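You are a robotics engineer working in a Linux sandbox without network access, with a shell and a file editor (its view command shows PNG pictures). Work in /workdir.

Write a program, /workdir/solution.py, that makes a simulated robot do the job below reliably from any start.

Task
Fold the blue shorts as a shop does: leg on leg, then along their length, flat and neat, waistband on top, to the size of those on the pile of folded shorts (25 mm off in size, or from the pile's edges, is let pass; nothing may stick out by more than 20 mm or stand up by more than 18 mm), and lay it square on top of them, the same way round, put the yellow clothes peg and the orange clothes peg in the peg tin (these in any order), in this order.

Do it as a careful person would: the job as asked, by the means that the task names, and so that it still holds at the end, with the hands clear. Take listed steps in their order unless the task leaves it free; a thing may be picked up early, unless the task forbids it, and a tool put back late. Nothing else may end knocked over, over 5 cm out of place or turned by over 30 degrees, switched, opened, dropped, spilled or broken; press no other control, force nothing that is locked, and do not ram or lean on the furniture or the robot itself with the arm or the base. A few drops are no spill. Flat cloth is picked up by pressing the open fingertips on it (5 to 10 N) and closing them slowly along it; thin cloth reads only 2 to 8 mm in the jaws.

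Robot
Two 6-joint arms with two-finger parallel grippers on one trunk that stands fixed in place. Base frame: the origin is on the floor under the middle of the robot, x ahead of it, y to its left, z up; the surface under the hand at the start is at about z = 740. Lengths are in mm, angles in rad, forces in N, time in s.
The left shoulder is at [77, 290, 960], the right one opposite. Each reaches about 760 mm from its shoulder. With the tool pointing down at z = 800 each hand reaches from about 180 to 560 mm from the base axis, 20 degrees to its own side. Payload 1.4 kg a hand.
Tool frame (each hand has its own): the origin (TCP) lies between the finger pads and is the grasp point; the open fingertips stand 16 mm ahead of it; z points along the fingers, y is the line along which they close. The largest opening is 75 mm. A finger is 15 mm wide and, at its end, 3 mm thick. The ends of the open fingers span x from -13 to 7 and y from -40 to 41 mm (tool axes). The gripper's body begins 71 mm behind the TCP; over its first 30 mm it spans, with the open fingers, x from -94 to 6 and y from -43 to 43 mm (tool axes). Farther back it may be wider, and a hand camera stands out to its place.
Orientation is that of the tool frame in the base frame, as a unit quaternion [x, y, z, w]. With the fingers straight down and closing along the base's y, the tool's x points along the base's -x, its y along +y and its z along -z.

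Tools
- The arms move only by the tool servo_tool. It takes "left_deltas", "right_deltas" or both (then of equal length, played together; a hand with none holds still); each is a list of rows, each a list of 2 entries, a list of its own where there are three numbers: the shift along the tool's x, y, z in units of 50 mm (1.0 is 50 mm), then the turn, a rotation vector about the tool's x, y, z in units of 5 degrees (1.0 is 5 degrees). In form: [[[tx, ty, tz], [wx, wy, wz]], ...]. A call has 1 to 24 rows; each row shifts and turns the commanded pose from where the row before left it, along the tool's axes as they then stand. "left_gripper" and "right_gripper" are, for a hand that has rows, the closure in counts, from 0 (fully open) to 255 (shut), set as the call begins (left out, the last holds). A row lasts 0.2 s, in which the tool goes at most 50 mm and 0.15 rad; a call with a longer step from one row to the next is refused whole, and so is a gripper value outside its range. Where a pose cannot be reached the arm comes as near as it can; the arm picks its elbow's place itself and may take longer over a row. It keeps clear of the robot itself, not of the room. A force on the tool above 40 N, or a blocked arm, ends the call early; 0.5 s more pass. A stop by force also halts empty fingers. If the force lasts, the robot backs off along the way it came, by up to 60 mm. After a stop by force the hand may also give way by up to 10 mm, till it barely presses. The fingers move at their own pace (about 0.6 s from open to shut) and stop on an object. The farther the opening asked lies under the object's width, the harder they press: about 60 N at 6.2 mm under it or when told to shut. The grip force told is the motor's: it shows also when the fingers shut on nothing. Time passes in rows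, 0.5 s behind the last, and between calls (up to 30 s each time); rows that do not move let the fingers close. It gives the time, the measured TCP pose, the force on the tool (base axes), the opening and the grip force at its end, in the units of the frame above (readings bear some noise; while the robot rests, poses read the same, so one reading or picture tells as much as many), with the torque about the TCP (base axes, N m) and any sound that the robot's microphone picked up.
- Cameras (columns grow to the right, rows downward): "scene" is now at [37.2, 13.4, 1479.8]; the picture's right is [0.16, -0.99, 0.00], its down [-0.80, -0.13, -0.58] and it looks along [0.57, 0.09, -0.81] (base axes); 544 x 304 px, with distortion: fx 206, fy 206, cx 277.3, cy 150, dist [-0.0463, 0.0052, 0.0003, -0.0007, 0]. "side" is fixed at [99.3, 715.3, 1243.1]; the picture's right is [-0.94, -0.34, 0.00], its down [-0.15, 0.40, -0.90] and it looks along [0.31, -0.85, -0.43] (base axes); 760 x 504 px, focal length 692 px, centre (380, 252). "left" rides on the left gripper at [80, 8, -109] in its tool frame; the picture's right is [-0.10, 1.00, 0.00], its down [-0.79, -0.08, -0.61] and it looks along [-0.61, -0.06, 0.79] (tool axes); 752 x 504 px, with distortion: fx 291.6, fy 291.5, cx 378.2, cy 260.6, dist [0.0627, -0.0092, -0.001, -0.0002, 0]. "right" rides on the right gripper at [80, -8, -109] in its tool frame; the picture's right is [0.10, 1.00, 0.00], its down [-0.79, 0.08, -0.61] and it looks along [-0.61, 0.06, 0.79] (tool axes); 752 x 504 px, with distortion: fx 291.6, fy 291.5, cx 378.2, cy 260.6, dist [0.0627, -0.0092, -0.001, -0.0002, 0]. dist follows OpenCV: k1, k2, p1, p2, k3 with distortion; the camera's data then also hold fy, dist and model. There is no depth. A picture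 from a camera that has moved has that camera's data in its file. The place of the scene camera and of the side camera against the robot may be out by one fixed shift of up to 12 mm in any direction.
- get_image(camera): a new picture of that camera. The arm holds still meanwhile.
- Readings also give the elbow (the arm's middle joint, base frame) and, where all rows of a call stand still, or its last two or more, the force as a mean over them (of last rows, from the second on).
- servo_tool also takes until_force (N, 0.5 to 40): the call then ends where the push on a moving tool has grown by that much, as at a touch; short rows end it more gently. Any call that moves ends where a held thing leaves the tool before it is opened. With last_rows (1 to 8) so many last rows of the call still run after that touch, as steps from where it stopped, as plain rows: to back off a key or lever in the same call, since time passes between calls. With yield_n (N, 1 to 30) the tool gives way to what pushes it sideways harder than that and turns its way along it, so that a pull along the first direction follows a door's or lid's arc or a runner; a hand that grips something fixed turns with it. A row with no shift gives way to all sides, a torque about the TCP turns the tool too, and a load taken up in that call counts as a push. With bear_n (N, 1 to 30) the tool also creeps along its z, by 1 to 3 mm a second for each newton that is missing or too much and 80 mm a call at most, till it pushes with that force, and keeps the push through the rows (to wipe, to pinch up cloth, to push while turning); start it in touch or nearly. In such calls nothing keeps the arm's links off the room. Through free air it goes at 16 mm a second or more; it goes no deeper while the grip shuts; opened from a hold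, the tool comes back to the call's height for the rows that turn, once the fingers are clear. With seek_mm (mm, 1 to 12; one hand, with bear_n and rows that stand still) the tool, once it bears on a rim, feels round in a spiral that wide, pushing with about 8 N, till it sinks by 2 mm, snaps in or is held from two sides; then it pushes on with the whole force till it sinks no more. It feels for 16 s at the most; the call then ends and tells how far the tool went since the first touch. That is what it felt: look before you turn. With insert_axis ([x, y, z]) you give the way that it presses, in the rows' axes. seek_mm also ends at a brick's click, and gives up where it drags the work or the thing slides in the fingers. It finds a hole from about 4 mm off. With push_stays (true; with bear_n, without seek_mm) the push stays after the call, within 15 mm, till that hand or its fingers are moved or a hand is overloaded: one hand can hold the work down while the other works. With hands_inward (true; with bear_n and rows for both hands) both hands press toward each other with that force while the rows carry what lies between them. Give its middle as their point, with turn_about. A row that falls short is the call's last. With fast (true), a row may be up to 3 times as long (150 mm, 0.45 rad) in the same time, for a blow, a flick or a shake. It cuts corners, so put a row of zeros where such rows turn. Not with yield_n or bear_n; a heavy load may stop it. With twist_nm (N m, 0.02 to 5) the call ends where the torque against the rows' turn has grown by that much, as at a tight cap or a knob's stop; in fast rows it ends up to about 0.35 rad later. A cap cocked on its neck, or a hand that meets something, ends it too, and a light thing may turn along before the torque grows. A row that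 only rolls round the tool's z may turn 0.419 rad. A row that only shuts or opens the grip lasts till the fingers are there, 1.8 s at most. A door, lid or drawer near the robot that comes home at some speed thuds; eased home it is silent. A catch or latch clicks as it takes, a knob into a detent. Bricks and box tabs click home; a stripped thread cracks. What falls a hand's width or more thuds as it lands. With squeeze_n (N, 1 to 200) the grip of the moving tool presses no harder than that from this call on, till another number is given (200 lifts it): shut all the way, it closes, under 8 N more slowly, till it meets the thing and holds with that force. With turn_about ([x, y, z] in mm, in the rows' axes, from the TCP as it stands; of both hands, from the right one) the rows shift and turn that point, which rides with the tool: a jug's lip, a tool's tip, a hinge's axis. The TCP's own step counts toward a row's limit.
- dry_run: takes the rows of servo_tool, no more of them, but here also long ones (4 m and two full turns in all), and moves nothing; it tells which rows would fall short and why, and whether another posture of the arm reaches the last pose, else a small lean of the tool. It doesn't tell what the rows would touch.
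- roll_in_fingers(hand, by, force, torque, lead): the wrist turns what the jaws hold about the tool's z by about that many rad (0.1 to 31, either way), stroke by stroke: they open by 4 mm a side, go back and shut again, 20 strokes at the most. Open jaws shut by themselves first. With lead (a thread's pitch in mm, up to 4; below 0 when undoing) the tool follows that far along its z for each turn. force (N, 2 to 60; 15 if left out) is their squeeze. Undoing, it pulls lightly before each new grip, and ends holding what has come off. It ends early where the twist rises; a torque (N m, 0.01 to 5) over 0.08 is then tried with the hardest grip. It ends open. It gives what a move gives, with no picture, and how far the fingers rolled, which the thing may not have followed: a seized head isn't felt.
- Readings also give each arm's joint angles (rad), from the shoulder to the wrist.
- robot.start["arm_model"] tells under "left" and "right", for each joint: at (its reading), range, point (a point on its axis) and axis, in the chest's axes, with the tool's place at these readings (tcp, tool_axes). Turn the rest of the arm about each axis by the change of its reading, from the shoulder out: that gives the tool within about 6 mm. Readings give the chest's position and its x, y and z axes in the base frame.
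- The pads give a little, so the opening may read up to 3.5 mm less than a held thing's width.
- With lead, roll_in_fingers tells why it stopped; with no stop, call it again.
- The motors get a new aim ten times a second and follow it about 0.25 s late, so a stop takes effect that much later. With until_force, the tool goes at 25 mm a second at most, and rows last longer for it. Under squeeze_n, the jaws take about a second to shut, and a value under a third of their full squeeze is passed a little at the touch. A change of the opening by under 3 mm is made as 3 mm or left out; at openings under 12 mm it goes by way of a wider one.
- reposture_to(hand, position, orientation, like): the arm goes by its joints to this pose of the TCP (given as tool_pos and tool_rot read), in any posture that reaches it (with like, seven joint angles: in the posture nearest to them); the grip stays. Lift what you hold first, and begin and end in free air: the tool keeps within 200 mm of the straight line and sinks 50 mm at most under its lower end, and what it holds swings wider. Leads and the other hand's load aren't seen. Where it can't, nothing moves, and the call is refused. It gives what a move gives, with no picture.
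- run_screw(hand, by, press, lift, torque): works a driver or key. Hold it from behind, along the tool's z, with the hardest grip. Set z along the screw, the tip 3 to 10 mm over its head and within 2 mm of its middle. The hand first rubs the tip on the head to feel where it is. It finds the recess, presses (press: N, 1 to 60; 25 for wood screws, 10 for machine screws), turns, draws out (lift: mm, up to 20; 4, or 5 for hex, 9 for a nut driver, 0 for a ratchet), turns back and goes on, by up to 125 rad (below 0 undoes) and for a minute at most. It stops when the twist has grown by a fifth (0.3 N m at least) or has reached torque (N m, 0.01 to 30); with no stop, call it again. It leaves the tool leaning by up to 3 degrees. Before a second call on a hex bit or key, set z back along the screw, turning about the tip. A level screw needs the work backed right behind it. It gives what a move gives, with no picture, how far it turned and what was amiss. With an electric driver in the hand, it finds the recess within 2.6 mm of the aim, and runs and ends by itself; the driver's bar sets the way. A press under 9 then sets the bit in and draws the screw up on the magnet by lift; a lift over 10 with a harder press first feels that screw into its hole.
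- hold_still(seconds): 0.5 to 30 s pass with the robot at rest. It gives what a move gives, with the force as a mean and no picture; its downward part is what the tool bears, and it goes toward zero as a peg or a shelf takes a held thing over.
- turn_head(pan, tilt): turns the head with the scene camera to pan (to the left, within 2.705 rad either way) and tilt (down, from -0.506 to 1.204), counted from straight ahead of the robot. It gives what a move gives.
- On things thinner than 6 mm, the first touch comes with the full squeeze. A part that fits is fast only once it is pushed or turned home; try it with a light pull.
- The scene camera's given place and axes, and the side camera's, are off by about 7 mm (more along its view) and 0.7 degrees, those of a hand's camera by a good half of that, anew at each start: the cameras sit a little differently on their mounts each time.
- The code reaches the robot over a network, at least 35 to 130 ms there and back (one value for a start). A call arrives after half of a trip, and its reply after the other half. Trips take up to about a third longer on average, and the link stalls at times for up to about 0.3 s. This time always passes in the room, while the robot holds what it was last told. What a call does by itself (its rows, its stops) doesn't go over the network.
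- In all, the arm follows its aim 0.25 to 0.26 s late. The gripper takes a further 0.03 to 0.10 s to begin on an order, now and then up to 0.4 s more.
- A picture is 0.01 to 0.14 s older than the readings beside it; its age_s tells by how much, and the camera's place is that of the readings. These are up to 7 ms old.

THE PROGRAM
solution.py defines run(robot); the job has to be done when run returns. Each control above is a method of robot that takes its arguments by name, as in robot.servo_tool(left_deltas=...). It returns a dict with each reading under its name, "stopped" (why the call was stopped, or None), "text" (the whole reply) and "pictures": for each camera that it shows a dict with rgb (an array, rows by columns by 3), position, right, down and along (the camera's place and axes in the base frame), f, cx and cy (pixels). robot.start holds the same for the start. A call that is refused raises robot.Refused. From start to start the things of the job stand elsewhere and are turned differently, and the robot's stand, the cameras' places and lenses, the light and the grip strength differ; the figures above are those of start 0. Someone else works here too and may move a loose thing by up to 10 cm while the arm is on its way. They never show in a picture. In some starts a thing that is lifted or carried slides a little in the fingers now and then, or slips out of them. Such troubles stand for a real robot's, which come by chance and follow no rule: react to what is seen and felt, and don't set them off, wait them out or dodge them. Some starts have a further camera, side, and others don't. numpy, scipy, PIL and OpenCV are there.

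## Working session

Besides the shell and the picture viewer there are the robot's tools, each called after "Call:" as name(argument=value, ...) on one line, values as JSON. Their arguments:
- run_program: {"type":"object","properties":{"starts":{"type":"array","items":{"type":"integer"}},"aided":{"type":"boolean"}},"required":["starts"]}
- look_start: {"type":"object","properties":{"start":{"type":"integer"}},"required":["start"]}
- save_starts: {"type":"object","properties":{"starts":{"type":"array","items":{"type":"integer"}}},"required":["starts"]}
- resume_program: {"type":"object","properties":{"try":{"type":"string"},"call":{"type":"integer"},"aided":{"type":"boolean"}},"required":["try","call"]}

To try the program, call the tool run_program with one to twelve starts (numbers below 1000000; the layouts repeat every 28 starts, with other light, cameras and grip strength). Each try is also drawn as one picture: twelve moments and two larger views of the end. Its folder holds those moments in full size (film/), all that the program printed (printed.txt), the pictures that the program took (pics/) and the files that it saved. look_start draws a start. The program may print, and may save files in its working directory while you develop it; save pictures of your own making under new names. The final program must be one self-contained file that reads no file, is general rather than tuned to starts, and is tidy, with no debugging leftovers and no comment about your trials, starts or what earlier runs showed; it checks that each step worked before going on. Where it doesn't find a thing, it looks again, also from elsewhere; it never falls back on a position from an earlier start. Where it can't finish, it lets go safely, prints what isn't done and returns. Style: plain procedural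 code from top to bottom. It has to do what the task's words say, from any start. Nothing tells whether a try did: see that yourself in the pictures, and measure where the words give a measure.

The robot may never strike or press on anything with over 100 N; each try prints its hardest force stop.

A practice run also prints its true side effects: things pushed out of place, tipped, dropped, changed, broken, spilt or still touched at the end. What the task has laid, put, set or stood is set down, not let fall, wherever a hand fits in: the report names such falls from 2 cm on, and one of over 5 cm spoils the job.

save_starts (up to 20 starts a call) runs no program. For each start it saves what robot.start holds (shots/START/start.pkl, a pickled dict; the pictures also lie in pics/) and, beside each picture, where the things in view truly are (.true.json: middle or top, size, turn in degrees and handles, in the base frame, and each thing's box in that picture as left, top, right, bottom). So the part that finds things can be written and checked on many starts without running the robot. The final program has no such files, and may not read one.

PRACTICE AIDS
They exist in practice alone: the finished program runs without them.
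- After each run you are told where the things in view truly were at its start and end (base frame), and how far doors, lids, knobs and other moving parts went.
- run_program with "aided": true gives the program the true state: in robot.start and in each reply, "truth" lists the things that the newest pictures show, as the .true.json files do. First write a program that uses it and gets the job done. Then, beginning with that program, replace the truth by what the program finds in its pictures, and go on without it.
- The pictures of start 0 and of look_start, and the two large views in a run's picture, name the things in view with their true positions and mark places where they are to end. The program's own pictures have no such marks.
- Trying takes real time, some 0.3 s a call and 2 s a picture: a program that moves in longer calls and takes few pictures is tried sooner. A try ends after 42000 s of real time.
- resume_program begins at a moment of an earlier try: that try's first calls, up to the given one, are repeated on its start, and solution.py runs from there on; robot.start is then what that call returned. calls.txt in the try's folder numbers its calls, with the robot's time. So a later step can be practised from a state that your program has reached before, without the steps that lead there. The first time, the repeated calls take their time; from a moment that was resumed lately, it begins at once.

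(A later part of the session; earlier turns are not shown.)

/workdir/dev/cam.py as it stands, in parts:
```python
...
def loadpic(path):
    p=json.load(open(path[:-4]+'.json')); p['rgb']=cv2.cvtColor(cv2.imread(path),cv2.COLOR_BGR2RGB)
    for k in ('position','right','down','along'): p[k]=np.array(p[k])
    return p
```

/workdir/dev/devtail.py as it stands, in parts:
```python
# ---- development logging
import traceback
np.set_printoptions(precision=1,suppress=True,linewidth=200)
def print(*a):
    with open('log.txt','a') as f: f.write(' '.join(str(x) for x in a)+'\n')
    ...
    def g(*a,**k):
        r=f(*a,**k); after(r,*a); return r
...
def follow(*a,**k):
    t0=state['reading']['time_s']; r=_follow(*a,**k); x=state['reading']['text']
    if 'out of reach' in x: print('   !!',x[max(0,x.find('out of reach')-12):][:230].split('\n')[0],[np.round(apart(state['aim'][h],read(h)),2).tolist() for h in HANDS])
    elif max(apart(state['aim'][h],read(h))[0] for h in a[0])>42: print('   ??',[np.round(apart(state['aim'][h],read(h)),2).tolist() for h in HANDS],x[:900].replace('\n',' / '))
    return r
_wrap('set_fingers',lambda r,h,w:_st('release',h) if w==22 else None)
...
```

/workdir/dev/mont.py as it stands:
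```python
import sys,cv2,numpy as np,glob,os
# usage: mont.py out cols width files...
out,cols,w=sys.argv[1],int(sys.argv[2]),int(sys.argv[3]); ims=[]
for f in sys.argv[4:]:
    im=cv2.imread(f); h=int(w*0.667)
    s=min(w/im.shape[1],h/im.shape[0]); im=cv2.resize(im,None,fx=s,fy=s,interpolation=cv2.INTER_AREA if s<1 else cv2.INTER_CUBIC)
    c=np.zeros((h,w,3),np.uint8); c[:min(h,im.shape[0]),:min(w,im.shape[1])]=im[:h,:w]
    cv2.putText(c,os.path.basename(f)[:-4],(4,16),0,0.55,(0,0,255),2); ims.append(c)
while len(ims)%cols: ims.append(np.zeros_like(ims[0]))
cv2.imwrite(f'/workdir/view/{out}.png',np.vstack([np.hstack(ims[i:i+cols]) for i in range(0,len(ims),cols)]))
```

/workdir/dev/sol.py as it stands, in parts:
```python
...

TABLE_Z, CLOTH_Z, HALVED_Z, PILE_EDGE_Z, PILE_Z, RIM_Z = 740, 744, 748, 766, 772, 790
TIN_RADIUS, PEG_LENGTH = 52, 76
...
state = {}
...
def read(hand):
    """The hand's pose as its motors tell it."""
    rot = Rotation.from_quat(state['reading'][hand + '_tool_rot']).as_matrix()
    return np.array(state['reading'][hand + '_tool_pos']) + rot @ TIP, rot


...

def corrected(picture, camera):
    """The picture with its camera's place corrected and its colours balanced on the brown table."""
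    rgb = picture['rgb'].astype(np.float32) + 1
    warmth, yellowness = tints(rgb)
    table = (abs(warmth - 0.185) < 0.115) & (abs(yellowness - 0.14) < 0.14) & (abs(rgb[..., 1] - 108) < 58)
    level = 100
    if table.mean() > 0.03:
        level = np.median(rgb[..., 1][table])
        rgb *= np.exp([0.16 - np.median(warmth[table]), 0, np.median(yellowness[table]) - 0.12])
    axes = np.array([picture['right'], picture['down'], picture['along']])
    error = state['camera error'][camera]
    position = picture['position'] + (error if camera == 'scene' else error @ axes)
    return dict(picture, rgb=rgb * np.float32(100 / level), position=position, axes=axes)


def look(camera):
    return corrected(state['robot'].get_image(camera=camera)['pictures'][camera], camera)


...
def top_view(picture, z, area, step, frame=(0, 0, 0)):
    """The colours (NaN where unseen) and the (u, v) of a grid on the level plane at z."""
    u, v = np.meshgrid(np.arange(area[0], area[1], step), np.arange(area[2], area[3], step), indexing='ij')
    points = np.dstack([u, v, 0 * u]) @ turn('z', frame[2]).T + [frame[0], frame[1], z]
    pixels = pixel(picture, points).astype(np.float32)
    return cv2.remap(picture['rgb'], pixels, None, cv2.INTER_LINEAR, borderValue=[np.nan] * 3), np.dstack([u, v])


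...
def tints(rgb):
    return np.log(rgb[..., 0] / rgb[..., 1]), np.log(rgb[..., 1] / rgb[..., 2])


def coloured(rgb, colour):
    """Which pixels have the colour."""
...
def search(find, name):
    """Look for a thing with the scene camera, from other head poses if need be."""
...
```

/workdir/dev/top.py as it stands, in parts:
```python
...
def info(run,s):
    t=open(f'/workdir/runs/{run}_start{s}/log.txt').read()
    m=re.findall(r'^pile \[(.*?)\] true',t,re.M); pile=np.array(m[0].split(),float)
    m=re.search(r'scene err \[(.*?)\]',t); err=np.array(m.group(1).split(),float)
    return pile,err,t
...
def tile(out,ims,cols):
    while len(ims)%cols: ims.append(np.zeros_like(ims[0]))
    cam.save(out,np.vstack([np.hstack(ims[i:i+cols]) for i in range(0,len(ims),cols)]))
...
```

View /workdir/view/t.png

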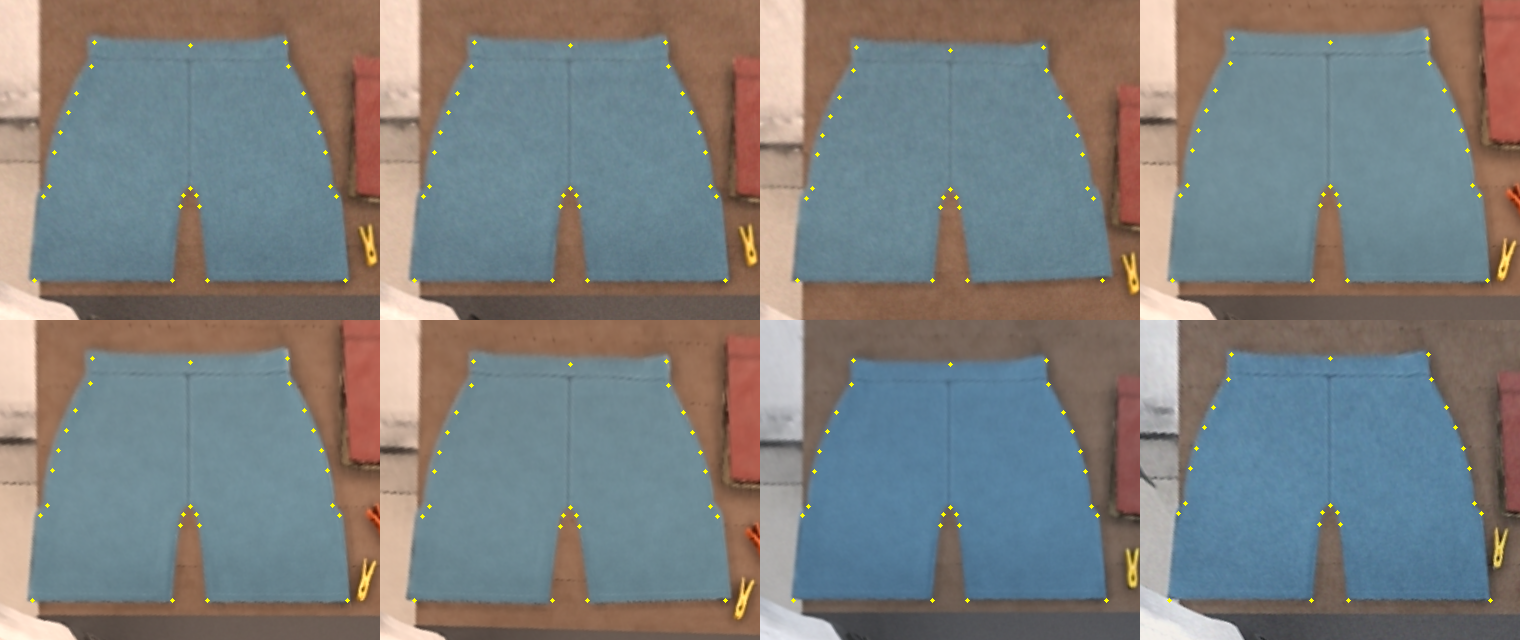

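```bash
cd /workdir/dev; cat > wb.py <<'E'
import cam,glob,numpy as np,cv2,sol as S,sys,collections
def prep(f):
    p=cam.loadpic(f); p['axes']=np.array([p['right'],p['down'],p['along']]); p['rgb']=p['rgb'].astype(np.float32)+1; return p
def grey(p,c):
    if c=='scene': a=S.top_view(p,860,(70,150,-200,200),4.)[0]
    else: a=p['rgb'][400:480,300:450]
    a=a.reshape(-1,3); w,y=S.tints(a); return np.nanmedian(w),np.nanmedian(y),np.nanmedian(a[:,1])
def table(p,g):
    a=S.top_view(p,740,(260,760,-450,400),4.)[0].reshape(-1,3); w,y=S.tints(a); w=w-g[0]; y=y-g[1]
    m=(abs(w-0.2)<0.11)&(abs(y-0.17)<0.11)
    return (np.median(w[m]),np.median(y[m]),np.median(a[m,1]),m.mean()) if m.sum()>300 else [np.nan]*4
if __name__=='__main__':
  np.set_printoptions(precision=2,suppress=True,linewidth=200)
  for c in ('scene','left','right'):
    R=[];SP=[]
    for d in sorted(glob.glob('/workdir/runs/01[5-7]_start*'))+sorted(glob.glob('/workdir/shots/*')):
        fs=sorted(glob.glob(f'{d}/pics/*_{c}.png')); r=[]
        for f in fs[::max(1,len(fs)//6)]:
            p=prep(f); g=grey(p,c); r.append([*g,*table(p,g)])
        if r: R+=r; SP.append(np.nanmax(r,0)-np.nanmin(r,0))
    R=np.array(R); print(c,len(R)); print(np.nanpercentile(R,[0,2,50,98,100],axis=0).T); print(' spread within a run',np.nanpercentile(SP,[75,100],axis=0))
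E
python3 wb.py 2>&1 | grep -v Warn
```

```text
scene 318
[[ -0.08  -0.07   0.     0.1    0.11]
 [ -0.13  -0.13  -0.03   0.06   0.07]
 [ 58.94  67.36  87.03 101.   102.25]
 [  0.16   0.16   0.17   0.17   0.17]
 [  0.16   0.16   0.16   0.17   0.17]
 [ 66.16  80.21 104.19 121.94 126.24]
 [  0.2    0.21   0.51   0.81   0.82]]
 spread within a run [[ 0.    0.   15.91  0.    0.   23.41  0.52]
 [ 0.    0.   20.69  0.01  0.01 30.7   0.59]]
left 346
[[ -0.11  -0.09   0.     0.08   0.08]
 [ -0.1   -0.08  -0.02   0.05   0.05]
 [ 30.    34.    59.    78.    88.  ]
 [  0.12   0.14   0.16   0.19   0.19]
 [  0.11   0.13   0.14   0.17   0.18]
 [ 74.    80.96 108.4  130.73 147.41]
 [  0.03   0.05   0.14   0.26   0.29]]
 spread within a run [[ 0.02  0.02 31.75  0.03  0.03 29.76  0.15]
 [ 0.04  0.05 43.    0.05  0.05 50.03  0.23]]
right 272
[[ -0.11  -0.07   0.02   0.27   0.29]
 [ -0.08  -0.07   0.     0.17   0.18]
 [ 35.    46.42  66.    81.58  94.  ]
 [  0.1    0.12   0.15   0.17   0.17]
 [  0.11   0.12   0.14   0.15   0.15]
 [ 67.75  84.56 113.66 137.74 146.59]
 [  0.03   0.06   0.24   0.45   0.52]]
 spread within a run [[ 0.02  0.01 16.75  0.02  0.01 20.53  0.23]
 [ 0.05  0.02 34.    0.06  0.03 52.    0.49]]
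```

```bash
cd /workdir/dev; python3 - <<'E'
s=open('sol.py').read()
i=s.index("def corrected("); j=s.index("def look(")
s=s[:i]+'''def corrected(picture, camera):
    """The picture with its camera's place corrected and its colours balanced on the robot's own grey."""
    axes = np.array([picture['right'], picture['down'], picture['along']])
    error = state['camera error'][camera]
    position = picture['position'] + (error if camera == 'scene' else error @ axes)
    rgb = picture['rgb'].astype(np.float32) + 1
    picture = dict(picture, rgb=rgb, position=position, axes=axes)
    grey = top_view(picture, PLATFORM_Z, (70, 150, -200, 200), 4.0)[0] if camera == 'scene' else rgb[400:480, 300:450]
    warmth, yellowness = tints(grey)
    rgb *= np.exp([-np.nanmedian(warmth), 0, np.nanmedian(yellowness) + 0.03])
    table = coloured(rgb, 'table') > 0
    rgb *= 100 / (np.median(rgb[..., 1][table]) if table.mean() > 0.03 else 105)
    return picture


'''+s[j:]
s=s.replace("TABLE_Z, CLOTH_Z, HALVED_Z, PILE_EDGE_Z, PILE_Z, RIM_Z = 740, 744, 748, 766, 772, 790","TABLE_Z, CLOTH_Z, HALVED_Z, PILE_EDGE_Z, PILE_Z, RIM_Z, PLATFORM_Z = 740, 744, 748, 766, 772, 790, 860")
open('sol.py','w').write(s)
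s=open('devtail.py').read()
s=s.replace("""x[:900].replace('\\n',' / '))""","""[l[:160] for l in x.split('\\n') if not re.match(r'(time_s|left_|right_|chest|head|left joints|right joints)',l)][:3])""").replace("import traceback","import traceback,re").replace(">42:",">55:")
open('devtail.py','w').write(s)
E
cat > summ.sh <<'E'
run=$1; shift; pat=$1; shift
for s in "$@"; do echo "== $s ($((s%28)))"; grep -E "$pat" /workdir/runs/${run}_start$s/log.txt | cut -c1-${W:-150} | sed 's/, /,/g; s/  */ /g'; done
E
chmod +x summ.sh; ./summ.sh 017 '^EAR|held top|ear top|^pinch.*\| l[^|]*$' 144 148 163 143 150 151 156 146 142 166
```

```text
== 144 (4)
pinch t=20 | l [238 489 744] d=[ 9 0 17] Fz=14 w=6.4
EAR 0
 held top 773.0 [[1,-325,743],[61,-318,750],[468,-184,757],[476,-191,748],[466,-1,754]]
 ear top 773.0 [[1,-325,742],[26,-316,773],[468,-184,757],[476,-191,748],[467,-1,753]]
== 148 (8)
pinch t=31 | l [292 505 744] d=[ 6 2 17] Fz=12 w=2.2
EAR 1
 held top 797.0 [[-2,-328,742],[38,-292,784],[446,-166,761],[470,-186,749],[448,2,760]]
 ear top 795.0 [[-2,-328,742],[30,-290,785],[446,-166,761],[470,-186,749],[448,2,760]]
== 163 (23)
pinch t=19 | l [222 560 739] d=[11 3 12] Fz=9 w=0.0
pinch t=26 | l [227 546 739] d=[ 6 5 12] Fz=9 w=3.2
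EAR 3
 held top 785.0 [[0,-323,742],[51,-304,776],[466,-168,754],[478,-193,749],[466,1,753]]
 ear top 784.0 [[1,-323,742],[43,-302,774],[466,-167,754],[478,-193,749],[466,1,752]]
== 143 (3)
pinch t=21 | l [287 502 737] d=[11 2 10] Fz=7 w=2.4
EAR 0
 held top 786.0 [[0,-324,742],[51,-293,779],[454,-182,760],[476,-190,749],[457,-11,765]]
 ear top 792.0 [[0,-324,742],[60,-295,791],[455,-182,760],[476,-190,749],[457,-10,764]]
== 150 (10)
pinch t=20 | l [348 440 748] d=[14 6 21] Fz=17 w=3.3
EAR 1
 held top 773.0 [[1,-334,742],[59,-317,763],[463,-178,755],[474,-190,748],[458,2,750]]
 ear top 774.0 [[1,-334,743],[30,-316,774],[463,-178,755],[474,-190,748],[458,2,750]]
== 151 (11)
pinch t=21 | l [353 443 741] d=[12 5 14] Fz=11 w=2.9
EAR 2
 held top 769.0 [[0,-329,743],[64,-320,744],[466,-182,755],[475,-192,748],[462,-1,753]]
 ear top 772.0 [[0,-329,743],[37,-319,771],[466,-182,755],[475,-192,748],[462,0,751]]
== 156 (16)
pinch t=19 | l [320 506 744] d=[10 9 17] Fz=10 w=0.0
pinch t=28 | l [326 495 744] d=[ 9 4 17] Fz=11 w=6.2
EAR 3
 held top 768.0 [[0,-322,743],[56,-314,745],[466,-190,757],[477,-193,748],[468,-7,758]]
 ear top 772.0 [[1,-323,743],[40,-311,772],[466,-190,756],[477,-193,748],[468,-6,757]]
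== 146 (6)
pinch t=21 | l [364 490 749] d=[13 0 22] Fz=14 w=3.6
EAR 1
 held top 774.0 [[0,-329,742],[56,-324,760],[461,-188,757],[474,-189,748],[461,-5,759]]
 ear top 772.0 [[0,-329,742],[15,-321,772],[461,-188,757],[474,-189,748],[461,-4,757]]
== 142 (2)
pinch t=20 | l [284 593 743] d=[10 3 16] Fz=7 w=6.3
EAR 2
 held top 774.0 [[1,-322,743],[57,-320,751],[462,-195,757],[477,-188,748],[466,-8,762]]
 ear top 773.0 [[1,-322,742],[16,-307,771],[462,-195,757],[477,-188,748],[466,-8,761]]
== 166 (26)
pinch t=21 | l [337 454 743] d=[12 4 16] Fz=10 w=0.0
pinch t=30 | l [343 444 742] d=[10 4 15] Fz=12 w=6.2
EAR 3
 held top 771.0 [[-2,-326,743],[62,-293,771],[464,-183,756],[474,-191,749],[463,-1,752]]
 ear top 783.0 [[-1,-327,743],[26,-308,782],[464,-183,756],[474,-191,748],[462,0,752]]
```

```bash
cd /workdir/dev; ./summ.sh 017 'REP|box|^Laid|^On the|^release|^Stopped|^Not' 144 148 163 143 150 151 156 146 142 166; sed -i 's/z=780/z=790/' top.py; python3 top.py t 017 last 5 1.5 144 148 163 143 150 151 156 146 142 166
```

```text
== 144 (4)
 REP top 833.0 [[185,-301,774],[163,-285,774],[284,-194,787],[295,-196,771],[291,-7,790]]
 box [[295,-196,771],[291,-7,790],[26,-19,818],[28,-278,821],[133,-133,787]] 0.29 {}
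Laid out: waistband at 282 (least 282),from -4 to -190.
release t=67 | l [ 383 -151 795] d=[ 5 -2 14] Fz=3 w=22.7 | r [ 380 -358 781] d=[ 5 -2 4] Fz=4 w=22.1
 REP top 804.0 [[186,-301,774],[163,-285,774],[275,-194,790],[288,-196,776],[283,-6,788]]
 box [[16,-285,787],[288,-196,776],[283,-6,788],[4,-20,783],[124,-135,783]] 0.3 {}
On the pile: waistband at 276 (least 274),from -2 to -192.
== 148 (8)
 REP top 834.0 [[189,-332,762],[180,-279,777],[268,-201,800],[285,-217,780],[286,-26,790]]
 box [[189,-332,762],[286,-26,790],[39,-8,809],[27,-288,821],[134,-146,786]] 0.3 {}
Laid out: waistband at 276 (least 274),from -16 to -212.
release t=84 | l [ 363 -150 800] d=[22 -6 26] Fz=5 w=22.3 | r [ 359 -363 783] d=[ 4 -6 4] Fz=3 w=22.3
 REP top 804.0 [[193,-327,768],[176,-277,779],[256,-192,801],[275,-209,783],[267,-16,789]]
 box [[193,-327,768],[267,-16,789],[7,-15,779],[0,-286,789],[121,-145,782]] 0.31 {}
On the pile: waistband at 264 (least 260),from -8 to -206.
== 163 (23)
 REP top 829.0 [[190,-325,755],[178,-241,776],[287,-188,800],[296,-218,757],[299,-24,780]]
 box [[37,-279,812],[198,-323,767],[299,-24,780],[25,-35,808],[146,-148,786]] 0.3 {}
Laid out: waistband at 280 (least 278),from -18 to -205.
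release t=73 | l [ 382 -105 796] d=[ 9 -1 20] Fz=3 w=22.2 | r [ 395 -312 782] d=[ 4 -3 4] Fz=3 w=21.7
 REP top 823.0 [[191,-325,755],[175,-243,774],[277,-184,800],[293,-214,774],[287,-20,779]]
 box [[13,-279,779],[198,-322,767],[287,-20,779],[10,-32,789],[136,-148,783]] 0.31 {}
On the pile: waistband at 276 (least 276),from -12 to -206.
== 143 (3)
 REP top 822.0 [[193,-322,775],[183,-238,774],[271,-196,803],[293,-210,769],[289,-29,792]]
 box [[31,-269,806],[193,-322,775],[290,-27,783],[31,-19,810],[143,-141,785]] 0.29 {}
Laid out: waistband at 276 (least 274),from -14 to -198.
release t=68 | l [ 507 -125 802] d=[17 0 30] Fz=2 w=21.8 | r [ 516 -340 788] d=[ 4 -3 5] Fz=0 w=22.1
 REP top 813.0 [[186,-326,771],[173,-241,773],[260,-201,805],[283,-215,777],[279,-33,792]]
 box [[1,-267,784],[186,-326,771],[280,-30,782],[26,-14,787],[132,-146,783]] 0.3 {}
On the pile: waistband at 268 (least 268),from -18 to -204.
Stopped: stopped in row 1 (right hand): the force on the tool passed its limit at 62 N (the readings are from after the stop); the commanded pose is n
== 150 (10)
 REP top 827.0 [[170,-300,774],[127,-258,773],[307,-184,775],[314,-191,746],[311,-6,783]]
 box [[41,-276,809],[318,-187,752],[311,-6,783],[32,-19,797],[145,-132,783]] 0.3 {}
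Laid out: waistband at 280 (least 276),from -2 to -195.
release t=72 | l [ 563 -178 807] d=[28 2 43] Fz=3 w=21.6 | r [ 571 -392 791] d=[11 -1 16] Fz=3 w=21.8
 REP top 801.0 [[174,-304,774],[127,-259,773],[294,-191,784],[305,-198,755],[305,-9,783]]
 box [[21,-282,785],[305,-198,755],[305,-9,783],[24,-13,786],[137,-135,782]] 0.31 {}
On the pile: waistband at 280 (least 278),from -4 to -194.
== 151 (11)
 REP top 816.0 [[157,-321,768],[127,-278,773],[295,-189,781],[310,-191,752],[297,-7,789]]
 box [[40,-286,808],[314,-187,759],[297,-7,789],[35,-11,806],[144,-143,783]] 0.31 {}
Laid out: waistband at 280 (least 278),from -4 to -195.
release t=72 | l [ 539 -203 798] d=[23 0 29] Fz=0 w=22.1 | r [ 526 -417 785] d=[ 3 -2 0] Fz=-2 w=22.4
 REP top 805.0 [[165,-325,765],[126,-278,773],[281,-189,787],[303,-189,768],[285,-3,787]]
 box [[173,-320,774],[285,-3,787],[20,-9,788],[18,-289,781],[133,-141,781]] 0.32 {}
On the pile: waistband at 282 (least 278),from 0 to -189.
== 156 (16)
 REP top 825.0 [[202,-312,772],[153,-271,773],[274,-198,792],[292,-198,776],[288,-15,796]]
 box [[202,-312,772],[290,-16,787],[28,-15,812],[33,-283,808],[134,-137,784]] 0.3 {}
Laid out: waistband at 276 (least 274),from -12 to -196.
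release t=74 | l [ 549 -123 793] d=[12 2 6] Fz=-1 w=22.3 | r [ 541 -340 788] d=[ 2 -2 -1] Fz=-1 w=21.7
 REP top 803.0 [[195,-312,773],[148,-271,773],[268,-200,791],[286,-199,778],[285,-14,793]]
 box [[195,-312,773],[285,-14,793],[19,-15,780],[-5,-261,779],[129,-137,781]] 0.3 {}
On the pile: waistband at 272 (least 272),from -12 to -198.
== 146 (6)
 REP top 825.0 [[198,-302,773],[155,-271,773],[284,-176,788],[298,-176,771],[284,12,786]]
 box [[25,-262,809],[198,-302,773],[284,12,786],[21,-3,803],[136,-126,784]] 0.3 {}
Laid out: waistband at 280 (least 276),from 14 to -174.
release t=79 | l [ 488 -144 795] d=[6 0 8] Fz=1 w=21.6 | r [ 502 -360 791] d=[ 4 -4 5] Fz=1 w=21.6
 REP top 805.0 [[194,-303,773],[153,-271,773],[277,-179,789],[291,-179,775],[276,9,785]]
 box [[1,-262,796],[194,-303,773],[276,9,785],[6,-13,778],[127,-130,782]] 0.31 {}
On the pile: waistband at 274 (least 268),from 11 to -176.
== 142 (2)
 REP top 826.0 [[173,-312,781],[169,-303,774],[290,-186,781],[305,-163,769],[288,6,795]]
 box [[9,-268,823],[290,-186,781],[288,14,788],[24,-16,826],[128,-129,784]] 0.31 {}
Laid out: waistband at 282 (least 276),from 16 to -180.
release t=74 | l [454 -51 793] d=[14 -1 24] Fz=-1 w=22.6 | r [ 469 -259 792] d=[ 3 -1 7] Fz=4 w=22.2
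 REP top 801.0 [[171,-311,780],[166,-304,774],[283,-184,785],[301,-161,773],[279,7,795]]
 box [[2,-280,784],[283,-184,785],[280,15,789],[0,-16,784],[124,-129,781]] 0.32 {}
On the pile: waistband at 278 (least 272),from 18 to -178.
Stopped: stopped in row 1 (right hand): the force on the tool passed its limit at 78 N (the readings are from after the stop); the commanded pose is n
== 166 (26)
 REP top 826.0 [[172,-327,771],[167,-281,783],[290,-184,785],[302,-197,766],[297,-5,785]]
 box [[28,-272,817],[302,-197,766],[297,-5,785],[31,-6,807],[141,-132,784]] 0.31 {}
Laid out: waistband at 282 (least 280),from -2 to -190.
release t=78 | l [ 488 -182 793] d=[13 1 9] Fz=-0 w=22.0 | r [ 485 -403 786] d=[ 7 -4 10] Fz=2 w=22.3
 REP top 801.0 [[172,-329,767],[165,-286,782],[283,-189,788],[296,-201,772],[291,-9,784]]
 box [[172,-329,767],[291,-9,784],[22,-5,792],[9,-282,779],[133,-137,781]] 0.32 {}
On the pile: waistband at 278 (least 278),from -4 to -194.
```

View /workdir/view/t.png

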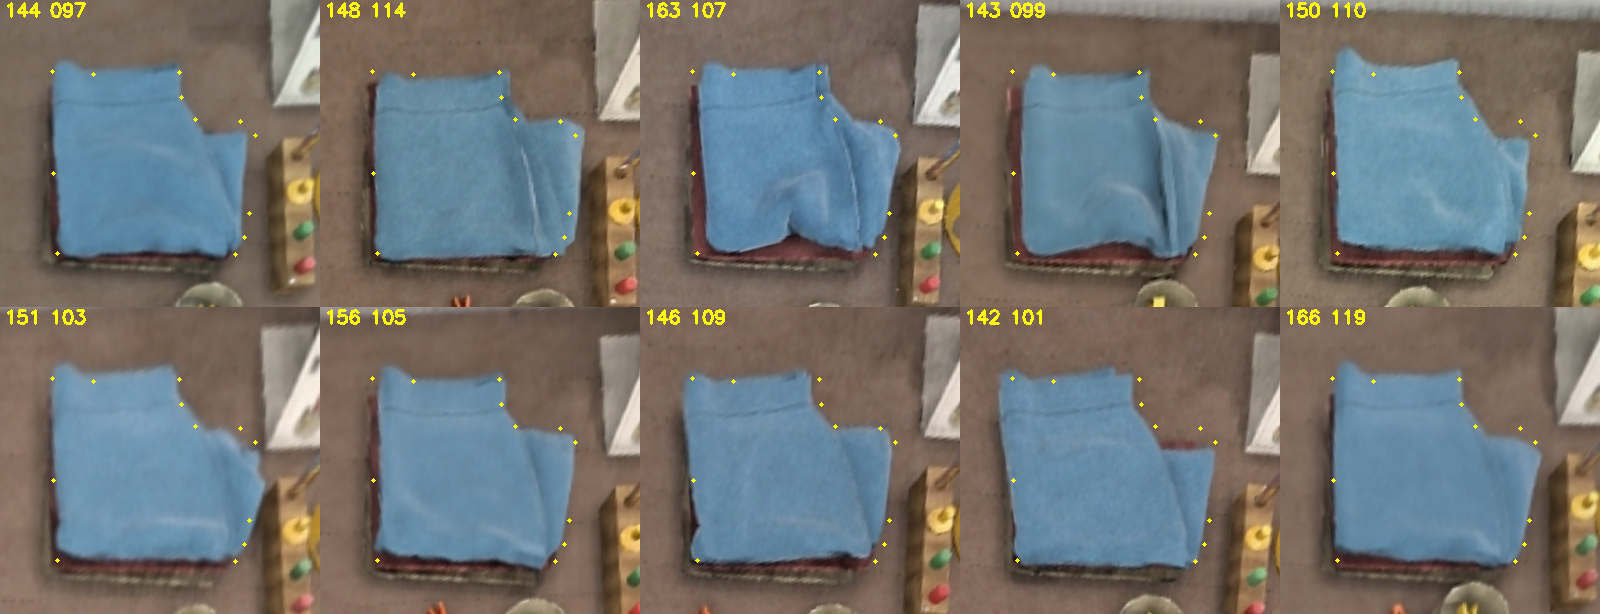

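```bash
cd /workdir/dev; cat > half.py <<'E'
"""half.py out run cols res starts: top views of the shorts after the first fold"""
import sys,re,glob,numpy as np,cv2,cam,top,sol as S
def halved(run,s):
    t=open(f'/workdir/runs/{run}_start{s}/log.txt').read()
    fr=np.array(re.search(r'^flat \[(.*?)\]',t,re.M).group(1).split(),float)
    fs=sorted(glob.glob(f'/workdir/runs/{run}_start{s}/pics/*.png')); fs=[f for f in fs if '/000_' not in f]
    k=next(i for i,f in enumerate(fs) if 'left' in f); k=next(i for i in range(k,len(fs)) if 'scene' in fs[i])
    return fr,fs[k],[f for f in fs[:k] if 'left' in f]
if __name__=='__main__':
    out,run,cols,res=sys.argv[1:5]; ims=[]
    for s in sys.argv[5:]:
        fr,f,_=halved(run,s); p=cam.loadpic(f); p['axes']=np.array([p['right'],p['down'],p['along']]); p['rgb']=p['rgb'].astype(np.float32)
        im=S.top_view(p,748,(-50,520,-370,50),float(res),fr)[0][::-1,::-1]; im=np.nan_to_num(im); g=np.median(im[...,1])
        im=((im/g-1)*1.8*120+120).clip(0,255).astype(np.uint8).copy(); cv2.putText(im,s,(4,16),0,0.6,(255,255,0),2); ims.append(im)
    top.tile(out,ims,int(cols))
E
python3 half.py t 017 5 1.5 144 148 163 143 150 151 156 146 142 166; python3 mont.py u 4 400 $(python3 -c "
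import half
for s in (144,143,163,146): print(*half.halved('017',s)[2][-2:])")
```

```text
(no output)
```

View /workdir/view/t.png

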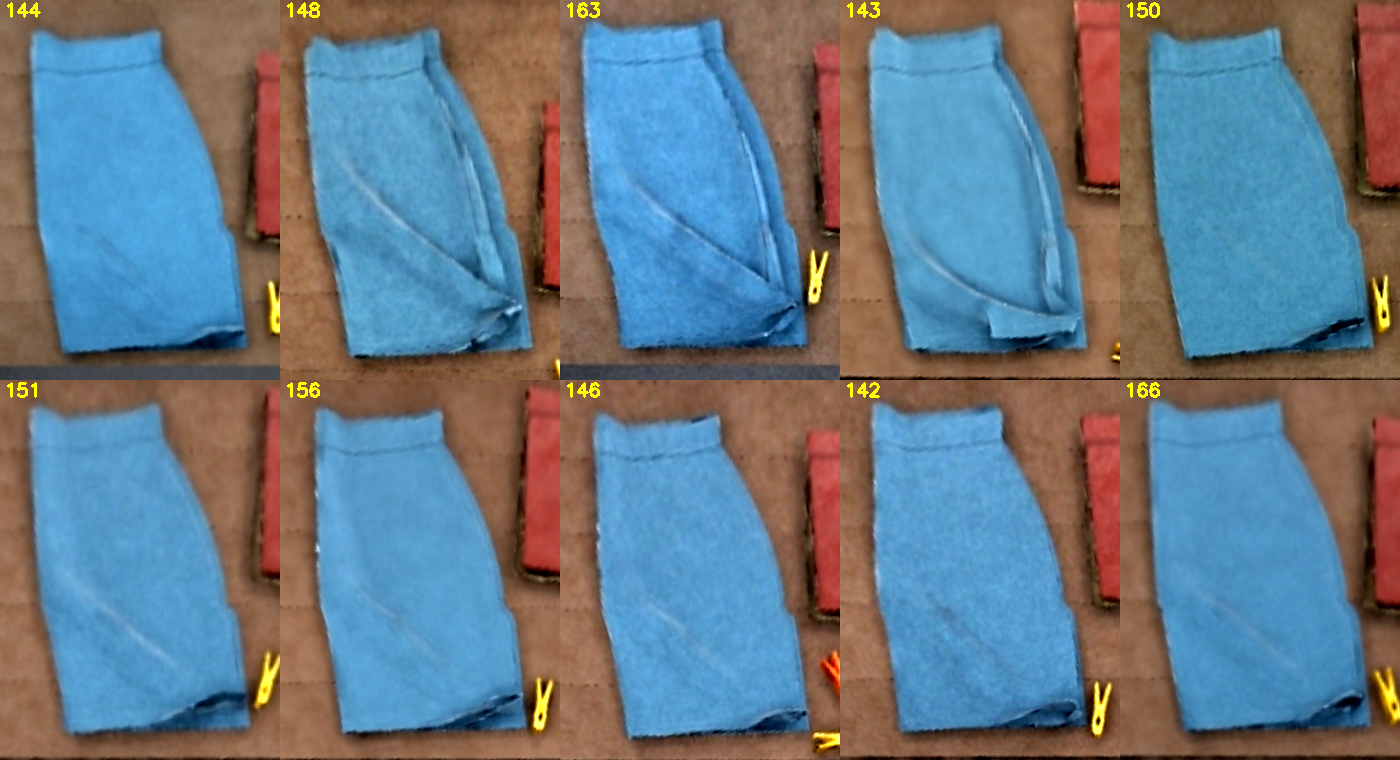

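View /workdir/view/u.png

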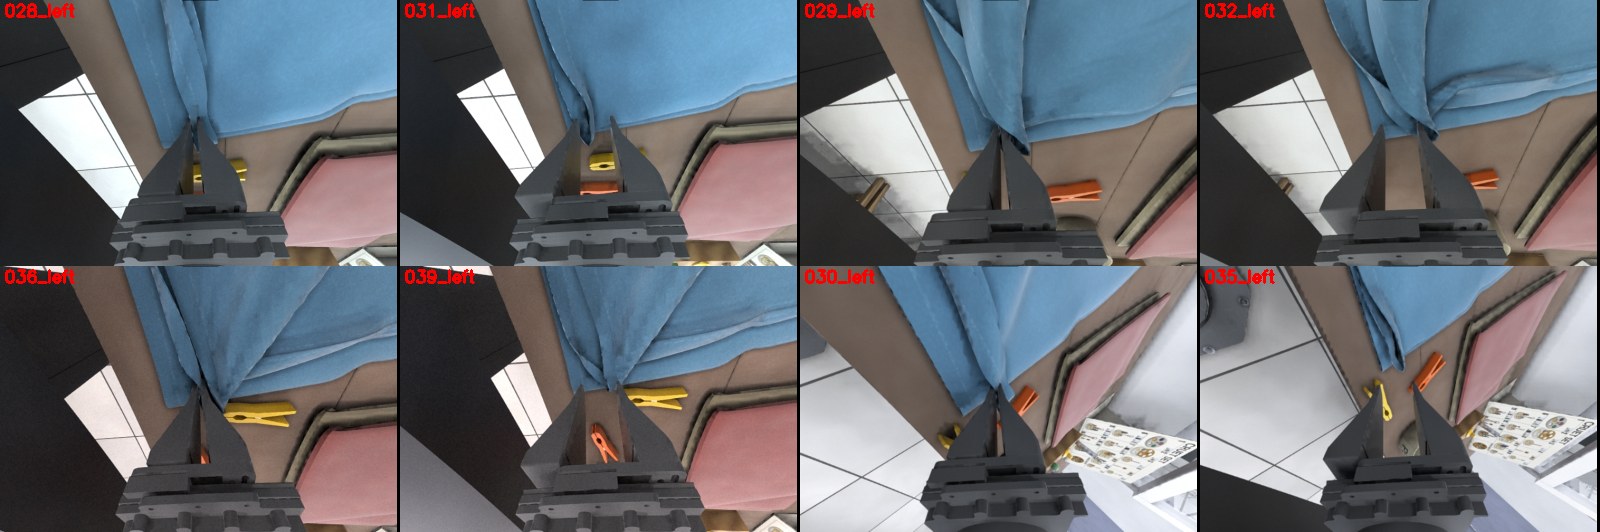

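```bash
cd /workdir/dev; ls -lt --time-style=+%d_%H:%M *.py *.md 2>/dev/null | awk '{print $6,$5,$7}' | tr '\n' ';'; echo; ls /workdir/runs | sed 's/_start/ /' | awk '{a[$1]=a[$1]" "$2} END{for(k in a) print k,a[k]}' | sort; for r in 004 005 006 007 008 009 010 011 012; do d=$(ls -d /workdir/runs/${r}_* | head -1); echo "--- $r"; grep -h -i -E '^(V|VAR|variant|mode|cfg|C )' /workdir/runs/${r}_*/log.txt /workdir/runs/${r}_*/printed.txt 2>/dev/null | cut -c1-150 | sort | uniq | head -8; done
```

```text
29_21:25 1086 half.py;29_21:24 1642 top.py;29_21:24 3551 devtail.py;29_21:24 36524 sol.py;29_21:24 1294 wb.py;29_20:43 2874 e12.py;29_20:43 2015 m2.py;29_20:42 35920 sol_015.py;29_19:47 143 m3.py;29_19:47 5536 e11.py;29_19:38 2149 opt2.py;29_19:31 389 fit1.py;29_19:24 1768 opt1.py;29_19:18 3766 strip.py;29_18:29 1539 t4.py;29_18:29 1357 t2.py;29_18:25 1448 clr.py;29_18:22 2229 hc.py;29_18:21 1438 t3.py;29_18:20 1279 t1.py;29_18:17 1681 ft.py;29_18:17 755 pc.py;29_18:17 1542 see.py;29_18:16 1995 ol.py;29_18:12 558 e10.py;29_18:09 1104 cs.py;29_17:10 8257 e9.py;29_17:06 704 fin.py;29_16:23 7375 e8.py;29_16:21 798 ch2.py;29_15:42 2810 e7.py;29_15:41 642 mc.py;29_14:38 4965 e6.py;29_14:38 6805 lib2.py;29_14:37 2055 chain.py;29_14:35 748 crop.py;29_14:34 258 last.py;29_14:03 3724 e5.py;29_14:02 2898 mock.py;29_13:59 1079 ikpart.py;29_13:58 1005 r1.py;29_13:58 551 lay.py;29_13:45 1404 e4.py;29_13:45 4618 lib1.py;29_13:33 2043 e3.py;29_13:33 5380 lib0.py;29_13:30 572 om.py;29_13:22 1091 e2.py;29_13:17 668 mont.py;29_13:10 997 e1.py;29_13:10 2144 ik.py;29_13:09 824 kin.py;29_13:07 1978 cam.py;29_13:07 773 summ.py;
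003  0
005  0 28 56 84
006  0 112 140 168 196 224 252 28 56 84
007  0 112 140 168 196 224 252 28 280 308 56 84
008  0 12 13 17 18 19 20 22 27 3 5 7
009  0 12 13 17 18 19 20 22 27 3 5 7
010  10 11 12 17 18 19 20 21 26 3 6 7
011  0 12 13 17 18 19 20 22 27 3 5 7
012  0 10 11 17 19 20 22 26 3 4 7 8
013  10 11 12 17 20 21 25 26 3 6 8 9
014  8
015  16 2 24 31 32 336 36 38 39 48 53 54
016  122 123 34 44 45 59 66 67 76 82 94 95
017  142 143 144 146 148 149 150 151 155 156 163 166
--- 004
--- 005
variant 0 13:23:19
variant 1 13:23:22
variant 2 13:23:16
variant 3 13:23:21
--- 006
variant 0 13:35:47
variant 1 13:35:48
variant 2 13:34:58
variant 3 13:35:03
variant 4 13:35:50
variant 5 13:35:48
variant 6 13:35:03
variant 7 13:35:02
--- 007
variant 0
variant 1
variant 10
variant 11
variant 2
variant 3
variant 4
variant 5
--- 008
--- 009
--- 010
--- 011
--- 012ls: cannot access '/workdir/runs/004_*': No such file or directory
```

```bash
cd /workdir/dev; sed -n 1,200p e4.py | cut -c1-200; echo ......; cut -c1-200 e5.py | head -60; echo ......; grep -n 'def \|^#' e3.py e6.py e7.py e8.py e9.py | cut -c1-140; sed -n 1,22p e3.py | cut -c1-180
```

```text
def probe(robot):
    go({L:([400,150,850],pose(-30,0)),RR:([300,-450,1000],pose(-30,0))},step=45,turn=0.145)
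    for z in (745,800,900,950):
      for y in (300,0,-120):
        out=[]
        for yaw,tilt in ((0,0),(0,-20),(0,20),(-45,0),(-45,20),(-90,0),(-90,20),(45,0)):
            R=pose(yaw,tilt); xs=np.arange(400,160,-10)
            r=robot.dry_run(left_deltas=rows_for(S['cmd'][L],[(np.array([x,y,z],float),R) for x in xs]))
            t=r['text']
            out.append(((yaw,tilt),t[t.find('short:')+6:][:110] if 'would fall short' in t else 'ok'))
        print(z,y,out)
def run(robot):
    init(robot); v=variant(robot); print('variant',v)
    x0,y0=265,260
    if v==11: return probe(robot)
    robot.turn_head(pan=0.3,tilt=1.05)
    B,H=[(0,35),(0,70),(80,35),(80,70),(160,35),(160,70),(240,35),(240,70),(160,110),(-40,50),(120,20)][v]
    du,dv=12,12; V=317-dv
    press({L:((x0+du,y0+V),pose(45,0))},width=30)
    for g in (14,0): still([L],grip={L:g})
    st('close'); pic(L)
    pts=[]
    for s in np.linspace(0,1,17)[1:]:
        h=H*min(1,np.sqrt(s/0.15),np.sqrt((1.02-s)/0.12))
        pts.append(([x0+du+B*np.sin(np.pi*s)**0.8,y0+V*(1-2*s),745+h],pose(45-100*s**0.8,15*s)))
    for k in (0,6,11):
        through({L:pts[k:{0:6,6:11,11:16}[k]]},step=25); st('arc'); look()
    pic(L); still([L],grip={L:35}); pic(L)
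    shift({L:(-5,-15,40)})
    park([L]); look(); pic('side')
......
def frame():
    c=np.array(shorts()['own_corners']); a=np.degrees(np.arctan2(*(c[3]-c[0])[1::-1]))-np.degrees(np.arctan2(122,479))
    o=c[0]+317*dirv(a+90); o[2]=0
    return o,a
def fold1(o,kind):
    u,v,w,y1,y2={'A':(20,282,40,0,0),'B':(25,272,50,0,0),'C':(22,285,40,45,-45),'D':(20,293,40,90,-90)}[kind]
    for k in range(3):
        press({L:((o[0]+u+8*k,o[1]+v-8*k),pose(y1,0))},width=w+5*k)
        for g in (14,0): still([L],grip={L:g})
        st('close')
        if width(L)>2.5: break
        still([L],grip={L:w}); shift({L:(0,0,50)})
    pic(L)
    inner=np.array([u,v,0])+w/2*dirv(y1-90)
    a=ctip(L); b=o+inner*[1,-1,1]; pts=[]
    for s in np.linspace(0,1,17)[1:]:
        h=70*min(1,np.sqrt(s/0.15),np.sqrt((1.02-s)/0.12))
        p=a+(b-a)*s+[80*np.sin(np.pi*s)**0.8,0,0]; p[2]=745+h
        pts.append((p,pose(y1+(y2-y1)*s**0.8,0)))
    through({L:pts},step=25); st('arc')
    settle({L:(b[0],b[1],755)}); st('end'); pic(L)
    still([L],grip={L:35}); shift({L:(0,0,50)}); pic(L)
    through({L:[([330,200,950],pose(-30,10)),([300,430,960],pose(-30,10))]},step=48,turn=0.145)
def fold2(o,a,pile,yaw,w,tl,tr_,phi,slope):
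    V={L:38,RR:252}; B={L:pose(-90,tl),RR:pose(85,tr_)}
    P={h:o+202*dirv(a)-V[h]*dirv(a+90) for h in HANDS}
    go({h:(P[h]+[0,(60 if h==L else -60),900],Rz(a)@B[h]) for h in HANDS},step=48,turn=0.145,grip={h:w for h in HANDS})
    press({h:(P[h][:2],Rz(a)@B[h]) for h in HANDS},width=w,z=744)
    for g in (20,0): still(HANDS,grip={h:g for h in HANDS})
    st('close',HANDS); pic(L); pic(RR)
    def at(c,z,a,ph): return {h:(np.array([c[0],c[1],z])+(145-V[h])*dirv(a+90),Rz(a)@Ry(-ph)@B[h]) for h in HANDS}
    def path(L_,**kw): through({h:[at(*q)[h] for q in L_] for h in HANDS},**kw)
    c0=(P[L]+P[RR])/2
    path([(c0,800,a,0),(c0+[10,0,0],1030,a,30)],step=25); st('hang',HANDS); pic('side'); pic('scene'); tr()
    f=dirv(yaw); end=np.array([pile[0],pile[1],0])+(-139+w/2-5)*f+(158-145)*dirv(yaw+90)
    Wl=278-w/2; top=772+Wl+15
    far=max([d for d in range(0,260,5) if all(ok(h,at(end+d*f,top,yaw,80)[h][0]-14*at(end,top,yaw,80)[h][1][:,2],at(end,top,yaw,80)[h][1],dmax=503) for h in HANDS)],default=0)
    far=min(far,Wl-10); print('far',far,'end',end)
    path([(end+far*f,top+15,yaw,80)],step=25); still(HANDS,3); st('over',HANDS); pic('side')
    back=end+(far-Wl*slope)*f
    if far-Wl*slope>0: back=end
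    zend=795
    mid=(end+far*f+back)/2
    path([(end+far*f,top-10,yaw,80),(mid,(top-10+zend)/2,yaw,65)],step=15); st('mid',HANDS); pic('side')
    path([(back,zend+10,yaw,phi)],step=15); st('down',HANDS); pic('side'); pic('scene'); tr()
    path([(end,zend-5,yaw,phi)],step=10)
    settle({h:at(end,783,yaw,phi)[h][0] for h in HANDS}); st('end',HANDS); pic('side'); pic(L); pic(RR)
    still(HANDS,grip={h:22 for h in HANDS})
    shift({h:-55*f+[0,0,25] for h in HANDS},step=15); shift({h:(-20,0,80) for h in HANDS},step=40); pic(L); pic(RR)
    go({L:([300,330,980],pose(-60,20)),RR:([220,-520,1000],pose(20,10))},step=48,turn=0.145)
    look(); pic('side')
VAR={0:('A',75,30,15,45,1),13:('B',50,30,15,45,1),22:('C',75,30,15,45,1),27:('D',50,30,15,45,1),
     5:('A',50,30,15,45,1),7:('B',75,30,15,45,1),18:('C',50,15,10,45,1),19:('D',75,15,10,45,1),
     3:('A',75,30,10,45,0.8),17:('B',60,30,10,45,1),20:('C',60,30,10,45,1.15),12:('D',60,30,25,45,1)}
def main(robot):
    init(robot); v=variant(robot); print('start',v,VAR[v])
    robot.turn_head(pan=0.3,tilt=1.05)
    go({L:([300,480,950],pose(20,0)),RR:([220,-520,1000],pose(20,10))},step=48,turn=0.145)
    look(); o,a=frame(); pile=PILE[v][:2]; yaw=PILE[v][2]
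    print('frame',o,a,'pile',pile,yaw)
......
e3.py:1:def run(robot):
e6.py:1:def fold1(o,w,u0,slow,iron,over):
e6.py:25:def fold2(o,a,pile,yaw,w,depth,slow,trials):
e6.py:37:    def at(c,z,a,ph): return {h:(np.array([c[0],c[1],z])+(141-V[h])*dirv(a+90),Rz(a)@Ry(-ph)@B[h]) for h in HANDS}
e6.py:39:    def path(L_,**kw): through({h:[(at(*q)[h][0]+E[h],at(*q)[h][1]) for q in L_] for h in HANDS},**kw)
e6.py:72:def main(robot):
e7.py:1:def slowshut(hands,w,mode):
e7.py:7:def fold1(o,H2,B,shape,ys,step):
e7.py:30:def fold2(o,a,w,depth,mode,vr):
e7.py:42:def main(robot):
e8.py:1:def slowshut(hands):
e8.py:3:def fast(goals,**kw): return go(goals,step=100,turn=0.3,fast=True,**kw)
e8.py:5:def leaned(h,p,hd):
e8.py:8:def drag(o,d):
e8.py:11:def hovers(o,pile,yaw):
e8.py:20:def fold1(o,T,rel):
e8.py:48:def fold2(o,a,pile,yaw,trials,rel):
e8.py:60:    def at(c,z,a,ph):
e8.py:63:    def path(Q,**kw): through({h:[(at(*q)[h][0]+E[h],at(*q)[h][1]) for q in Q] for h in HANDS},**kw)
e8.py:64:    def trim(q):
e8.py:97:def report(pile,yaw):
e8.py:101:def main(robot):
e9.py:1:def slowshut(hands):
e9.py:3:def fast(goals,**kw): return go(goals,step=100,turn=0.3,fast=True,**kw)
e9.py:5:def leaned(h,p,hd):
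e9.py:9:def drag(o,d):
e9.py:13:def fold1(o,u0):
e9.py:33:def profile(h0,name):
e9.py:37:def fold2(o,a,pile,yaw,trials):
e9.py:51:    def at(c,z,a,ph):
e9.py:54:    def path(Q,**kw): through({h:[(at(*q)[h][0]+E[h],at(*q)[h][1]) for q in Q] for h in HANDS},**kw)
e9.py:55:    def trim(q,axes):
e9.py:88:def report(pile,yaw):
e9.py:91:def free(p,R):
e9.py:94:def pegs():
e9.py:110:def main(robot):
def run(robot):
    init(robot); v=variant(robot); print('variant',v,time.strftime('%X'))
    x0,y0=265,260
    robot.turn_head(pan=0.3,tilt=1.05)
    L='left'
    if v==0:
        press({L:((x0+60,y0+170),pose(0,0)),'right':((x0+60,y0-170),pose(20,15))}); look()
        shift({h:(-50,0,0) for h in HANDS}); look()
        shift({h:(90,0,0) for h in HANDS}); look()
    if v==1:
        press({L:((x0+270,y0),pose(0,15))}); look()
        shift({L:(-70,0,0)}); look()
        shift({L:(120,0,0)}); look()
        shift({L:(0,-70,0)}); look()
    if v==2:
        press({L:((x0+330,y0+80),pose(0,25)),'right':((x0+200,y0-190),pose(35,25))}); look()
        spin(HANDS,(x0+200,y0-50),-20); look()
        spin(HANDS,(x0+200,y0-50),-20); look()
    if v==3:
        press({L:((x0+260,y0),pose(0,10))}); look()
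        spin([L],(x0+260,y0),25); look()
        spin([L],(x0+260,y0),25); look()
```

```bash
cd /workdir/dev; python3 half.py t 015 12 3.2 16 2 24 31 32 336 36 38 39 48 53 54; python3 half.py u 016 12 3.2 122 123 34 44 45 59 66 67 76 82 94 95; python3 -c "
import cv2,numpy as np
a=np.vstack([cv2.imread('/workdir/view/%s.png'%n) for n in 'tu']); cv2.imwrite('/workdir/view/t.png',a)"; for d in /workdir/runs/01[56]_*; do echo $(basename $d) $(grep -E '^pinch.*\| l[^|]*$' $d/log.txt | head -2 | sed -E 's/.*Fz/F/' | tr '\n' ' ') $(grep -A1 ^halved $d/log.txt | tail -1 | python3 -c "
import sys,re,numpy as np
t=sys.stdin.read(); c=np.array(eval(t[t.index('[['):])); print(c[1]-c[0],c[2]-c[3])"); done
```

```text
015_start16 F=10 w=3.8 [37 4 30] [-10 2 9]
015_start2 F=7 w=6.1 [23 10 31] [-14 0 9]
015_start24 F=9 w=3.6 [17 6 18] [-7 7 9]
015_start31 F=8 w=3.7 [28 7 30] [-9 1 10]
015_start32 F=19 w=6.5 [34 7 31] [-8 5 9]
015_start336 F=7 w=3.4 [26 10 32] [-12 6 8]
015_start36 F=12 w=3.7 [42 5 29] [-6 7 9]
015_start38 F=18 w=3.5 [35 24 32] [-10 14 6]
015_start39 F=12 w=3.0 [39 8 31] [-8 16 6]
015_start48 F=8 w=3.0 [35 28 36] [-9 28 1]
015_start53 F=5 w=3.4 [24 8 31] [-14 -1 9]
015_start54 F=9 w=3.1 [14 5 31] [-11 1 9]
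016_start122 F=16 w=3.8 [33 20 28] [-8 13 7]
016_start123 F=12 w=4.3 [44 13 29] [-9 -2 9]
016_start34 F=12 w=3.4 [43 3 25] [-12 0 9]
016_start44 F=7 w=3.6 [26 26 21] [-9 4 9]
016_start45 F=8 w=6.6 [39 19 19] [-11 4 9]
016_start59 F=6 w=3.4 [35 12 25] [-9 2 9]
016_start66 F=15 w=6.0 [25 27 29] [-12 5 8]
016_start67 F=9 w=3.3 [26 15 27] [-10 -6 9]
016_start76 F=11 w=6.8 [30 12 26] [-10 0 9]
016_start82 F=13 w=6.4 [36 13 30] [-7 20 5]
016_start94 F=16 w=4.0 [34 32 34] [-10 17 6]
016_start95 F=9 w=3.1 [32 -2 33] [-8 0 9]
```

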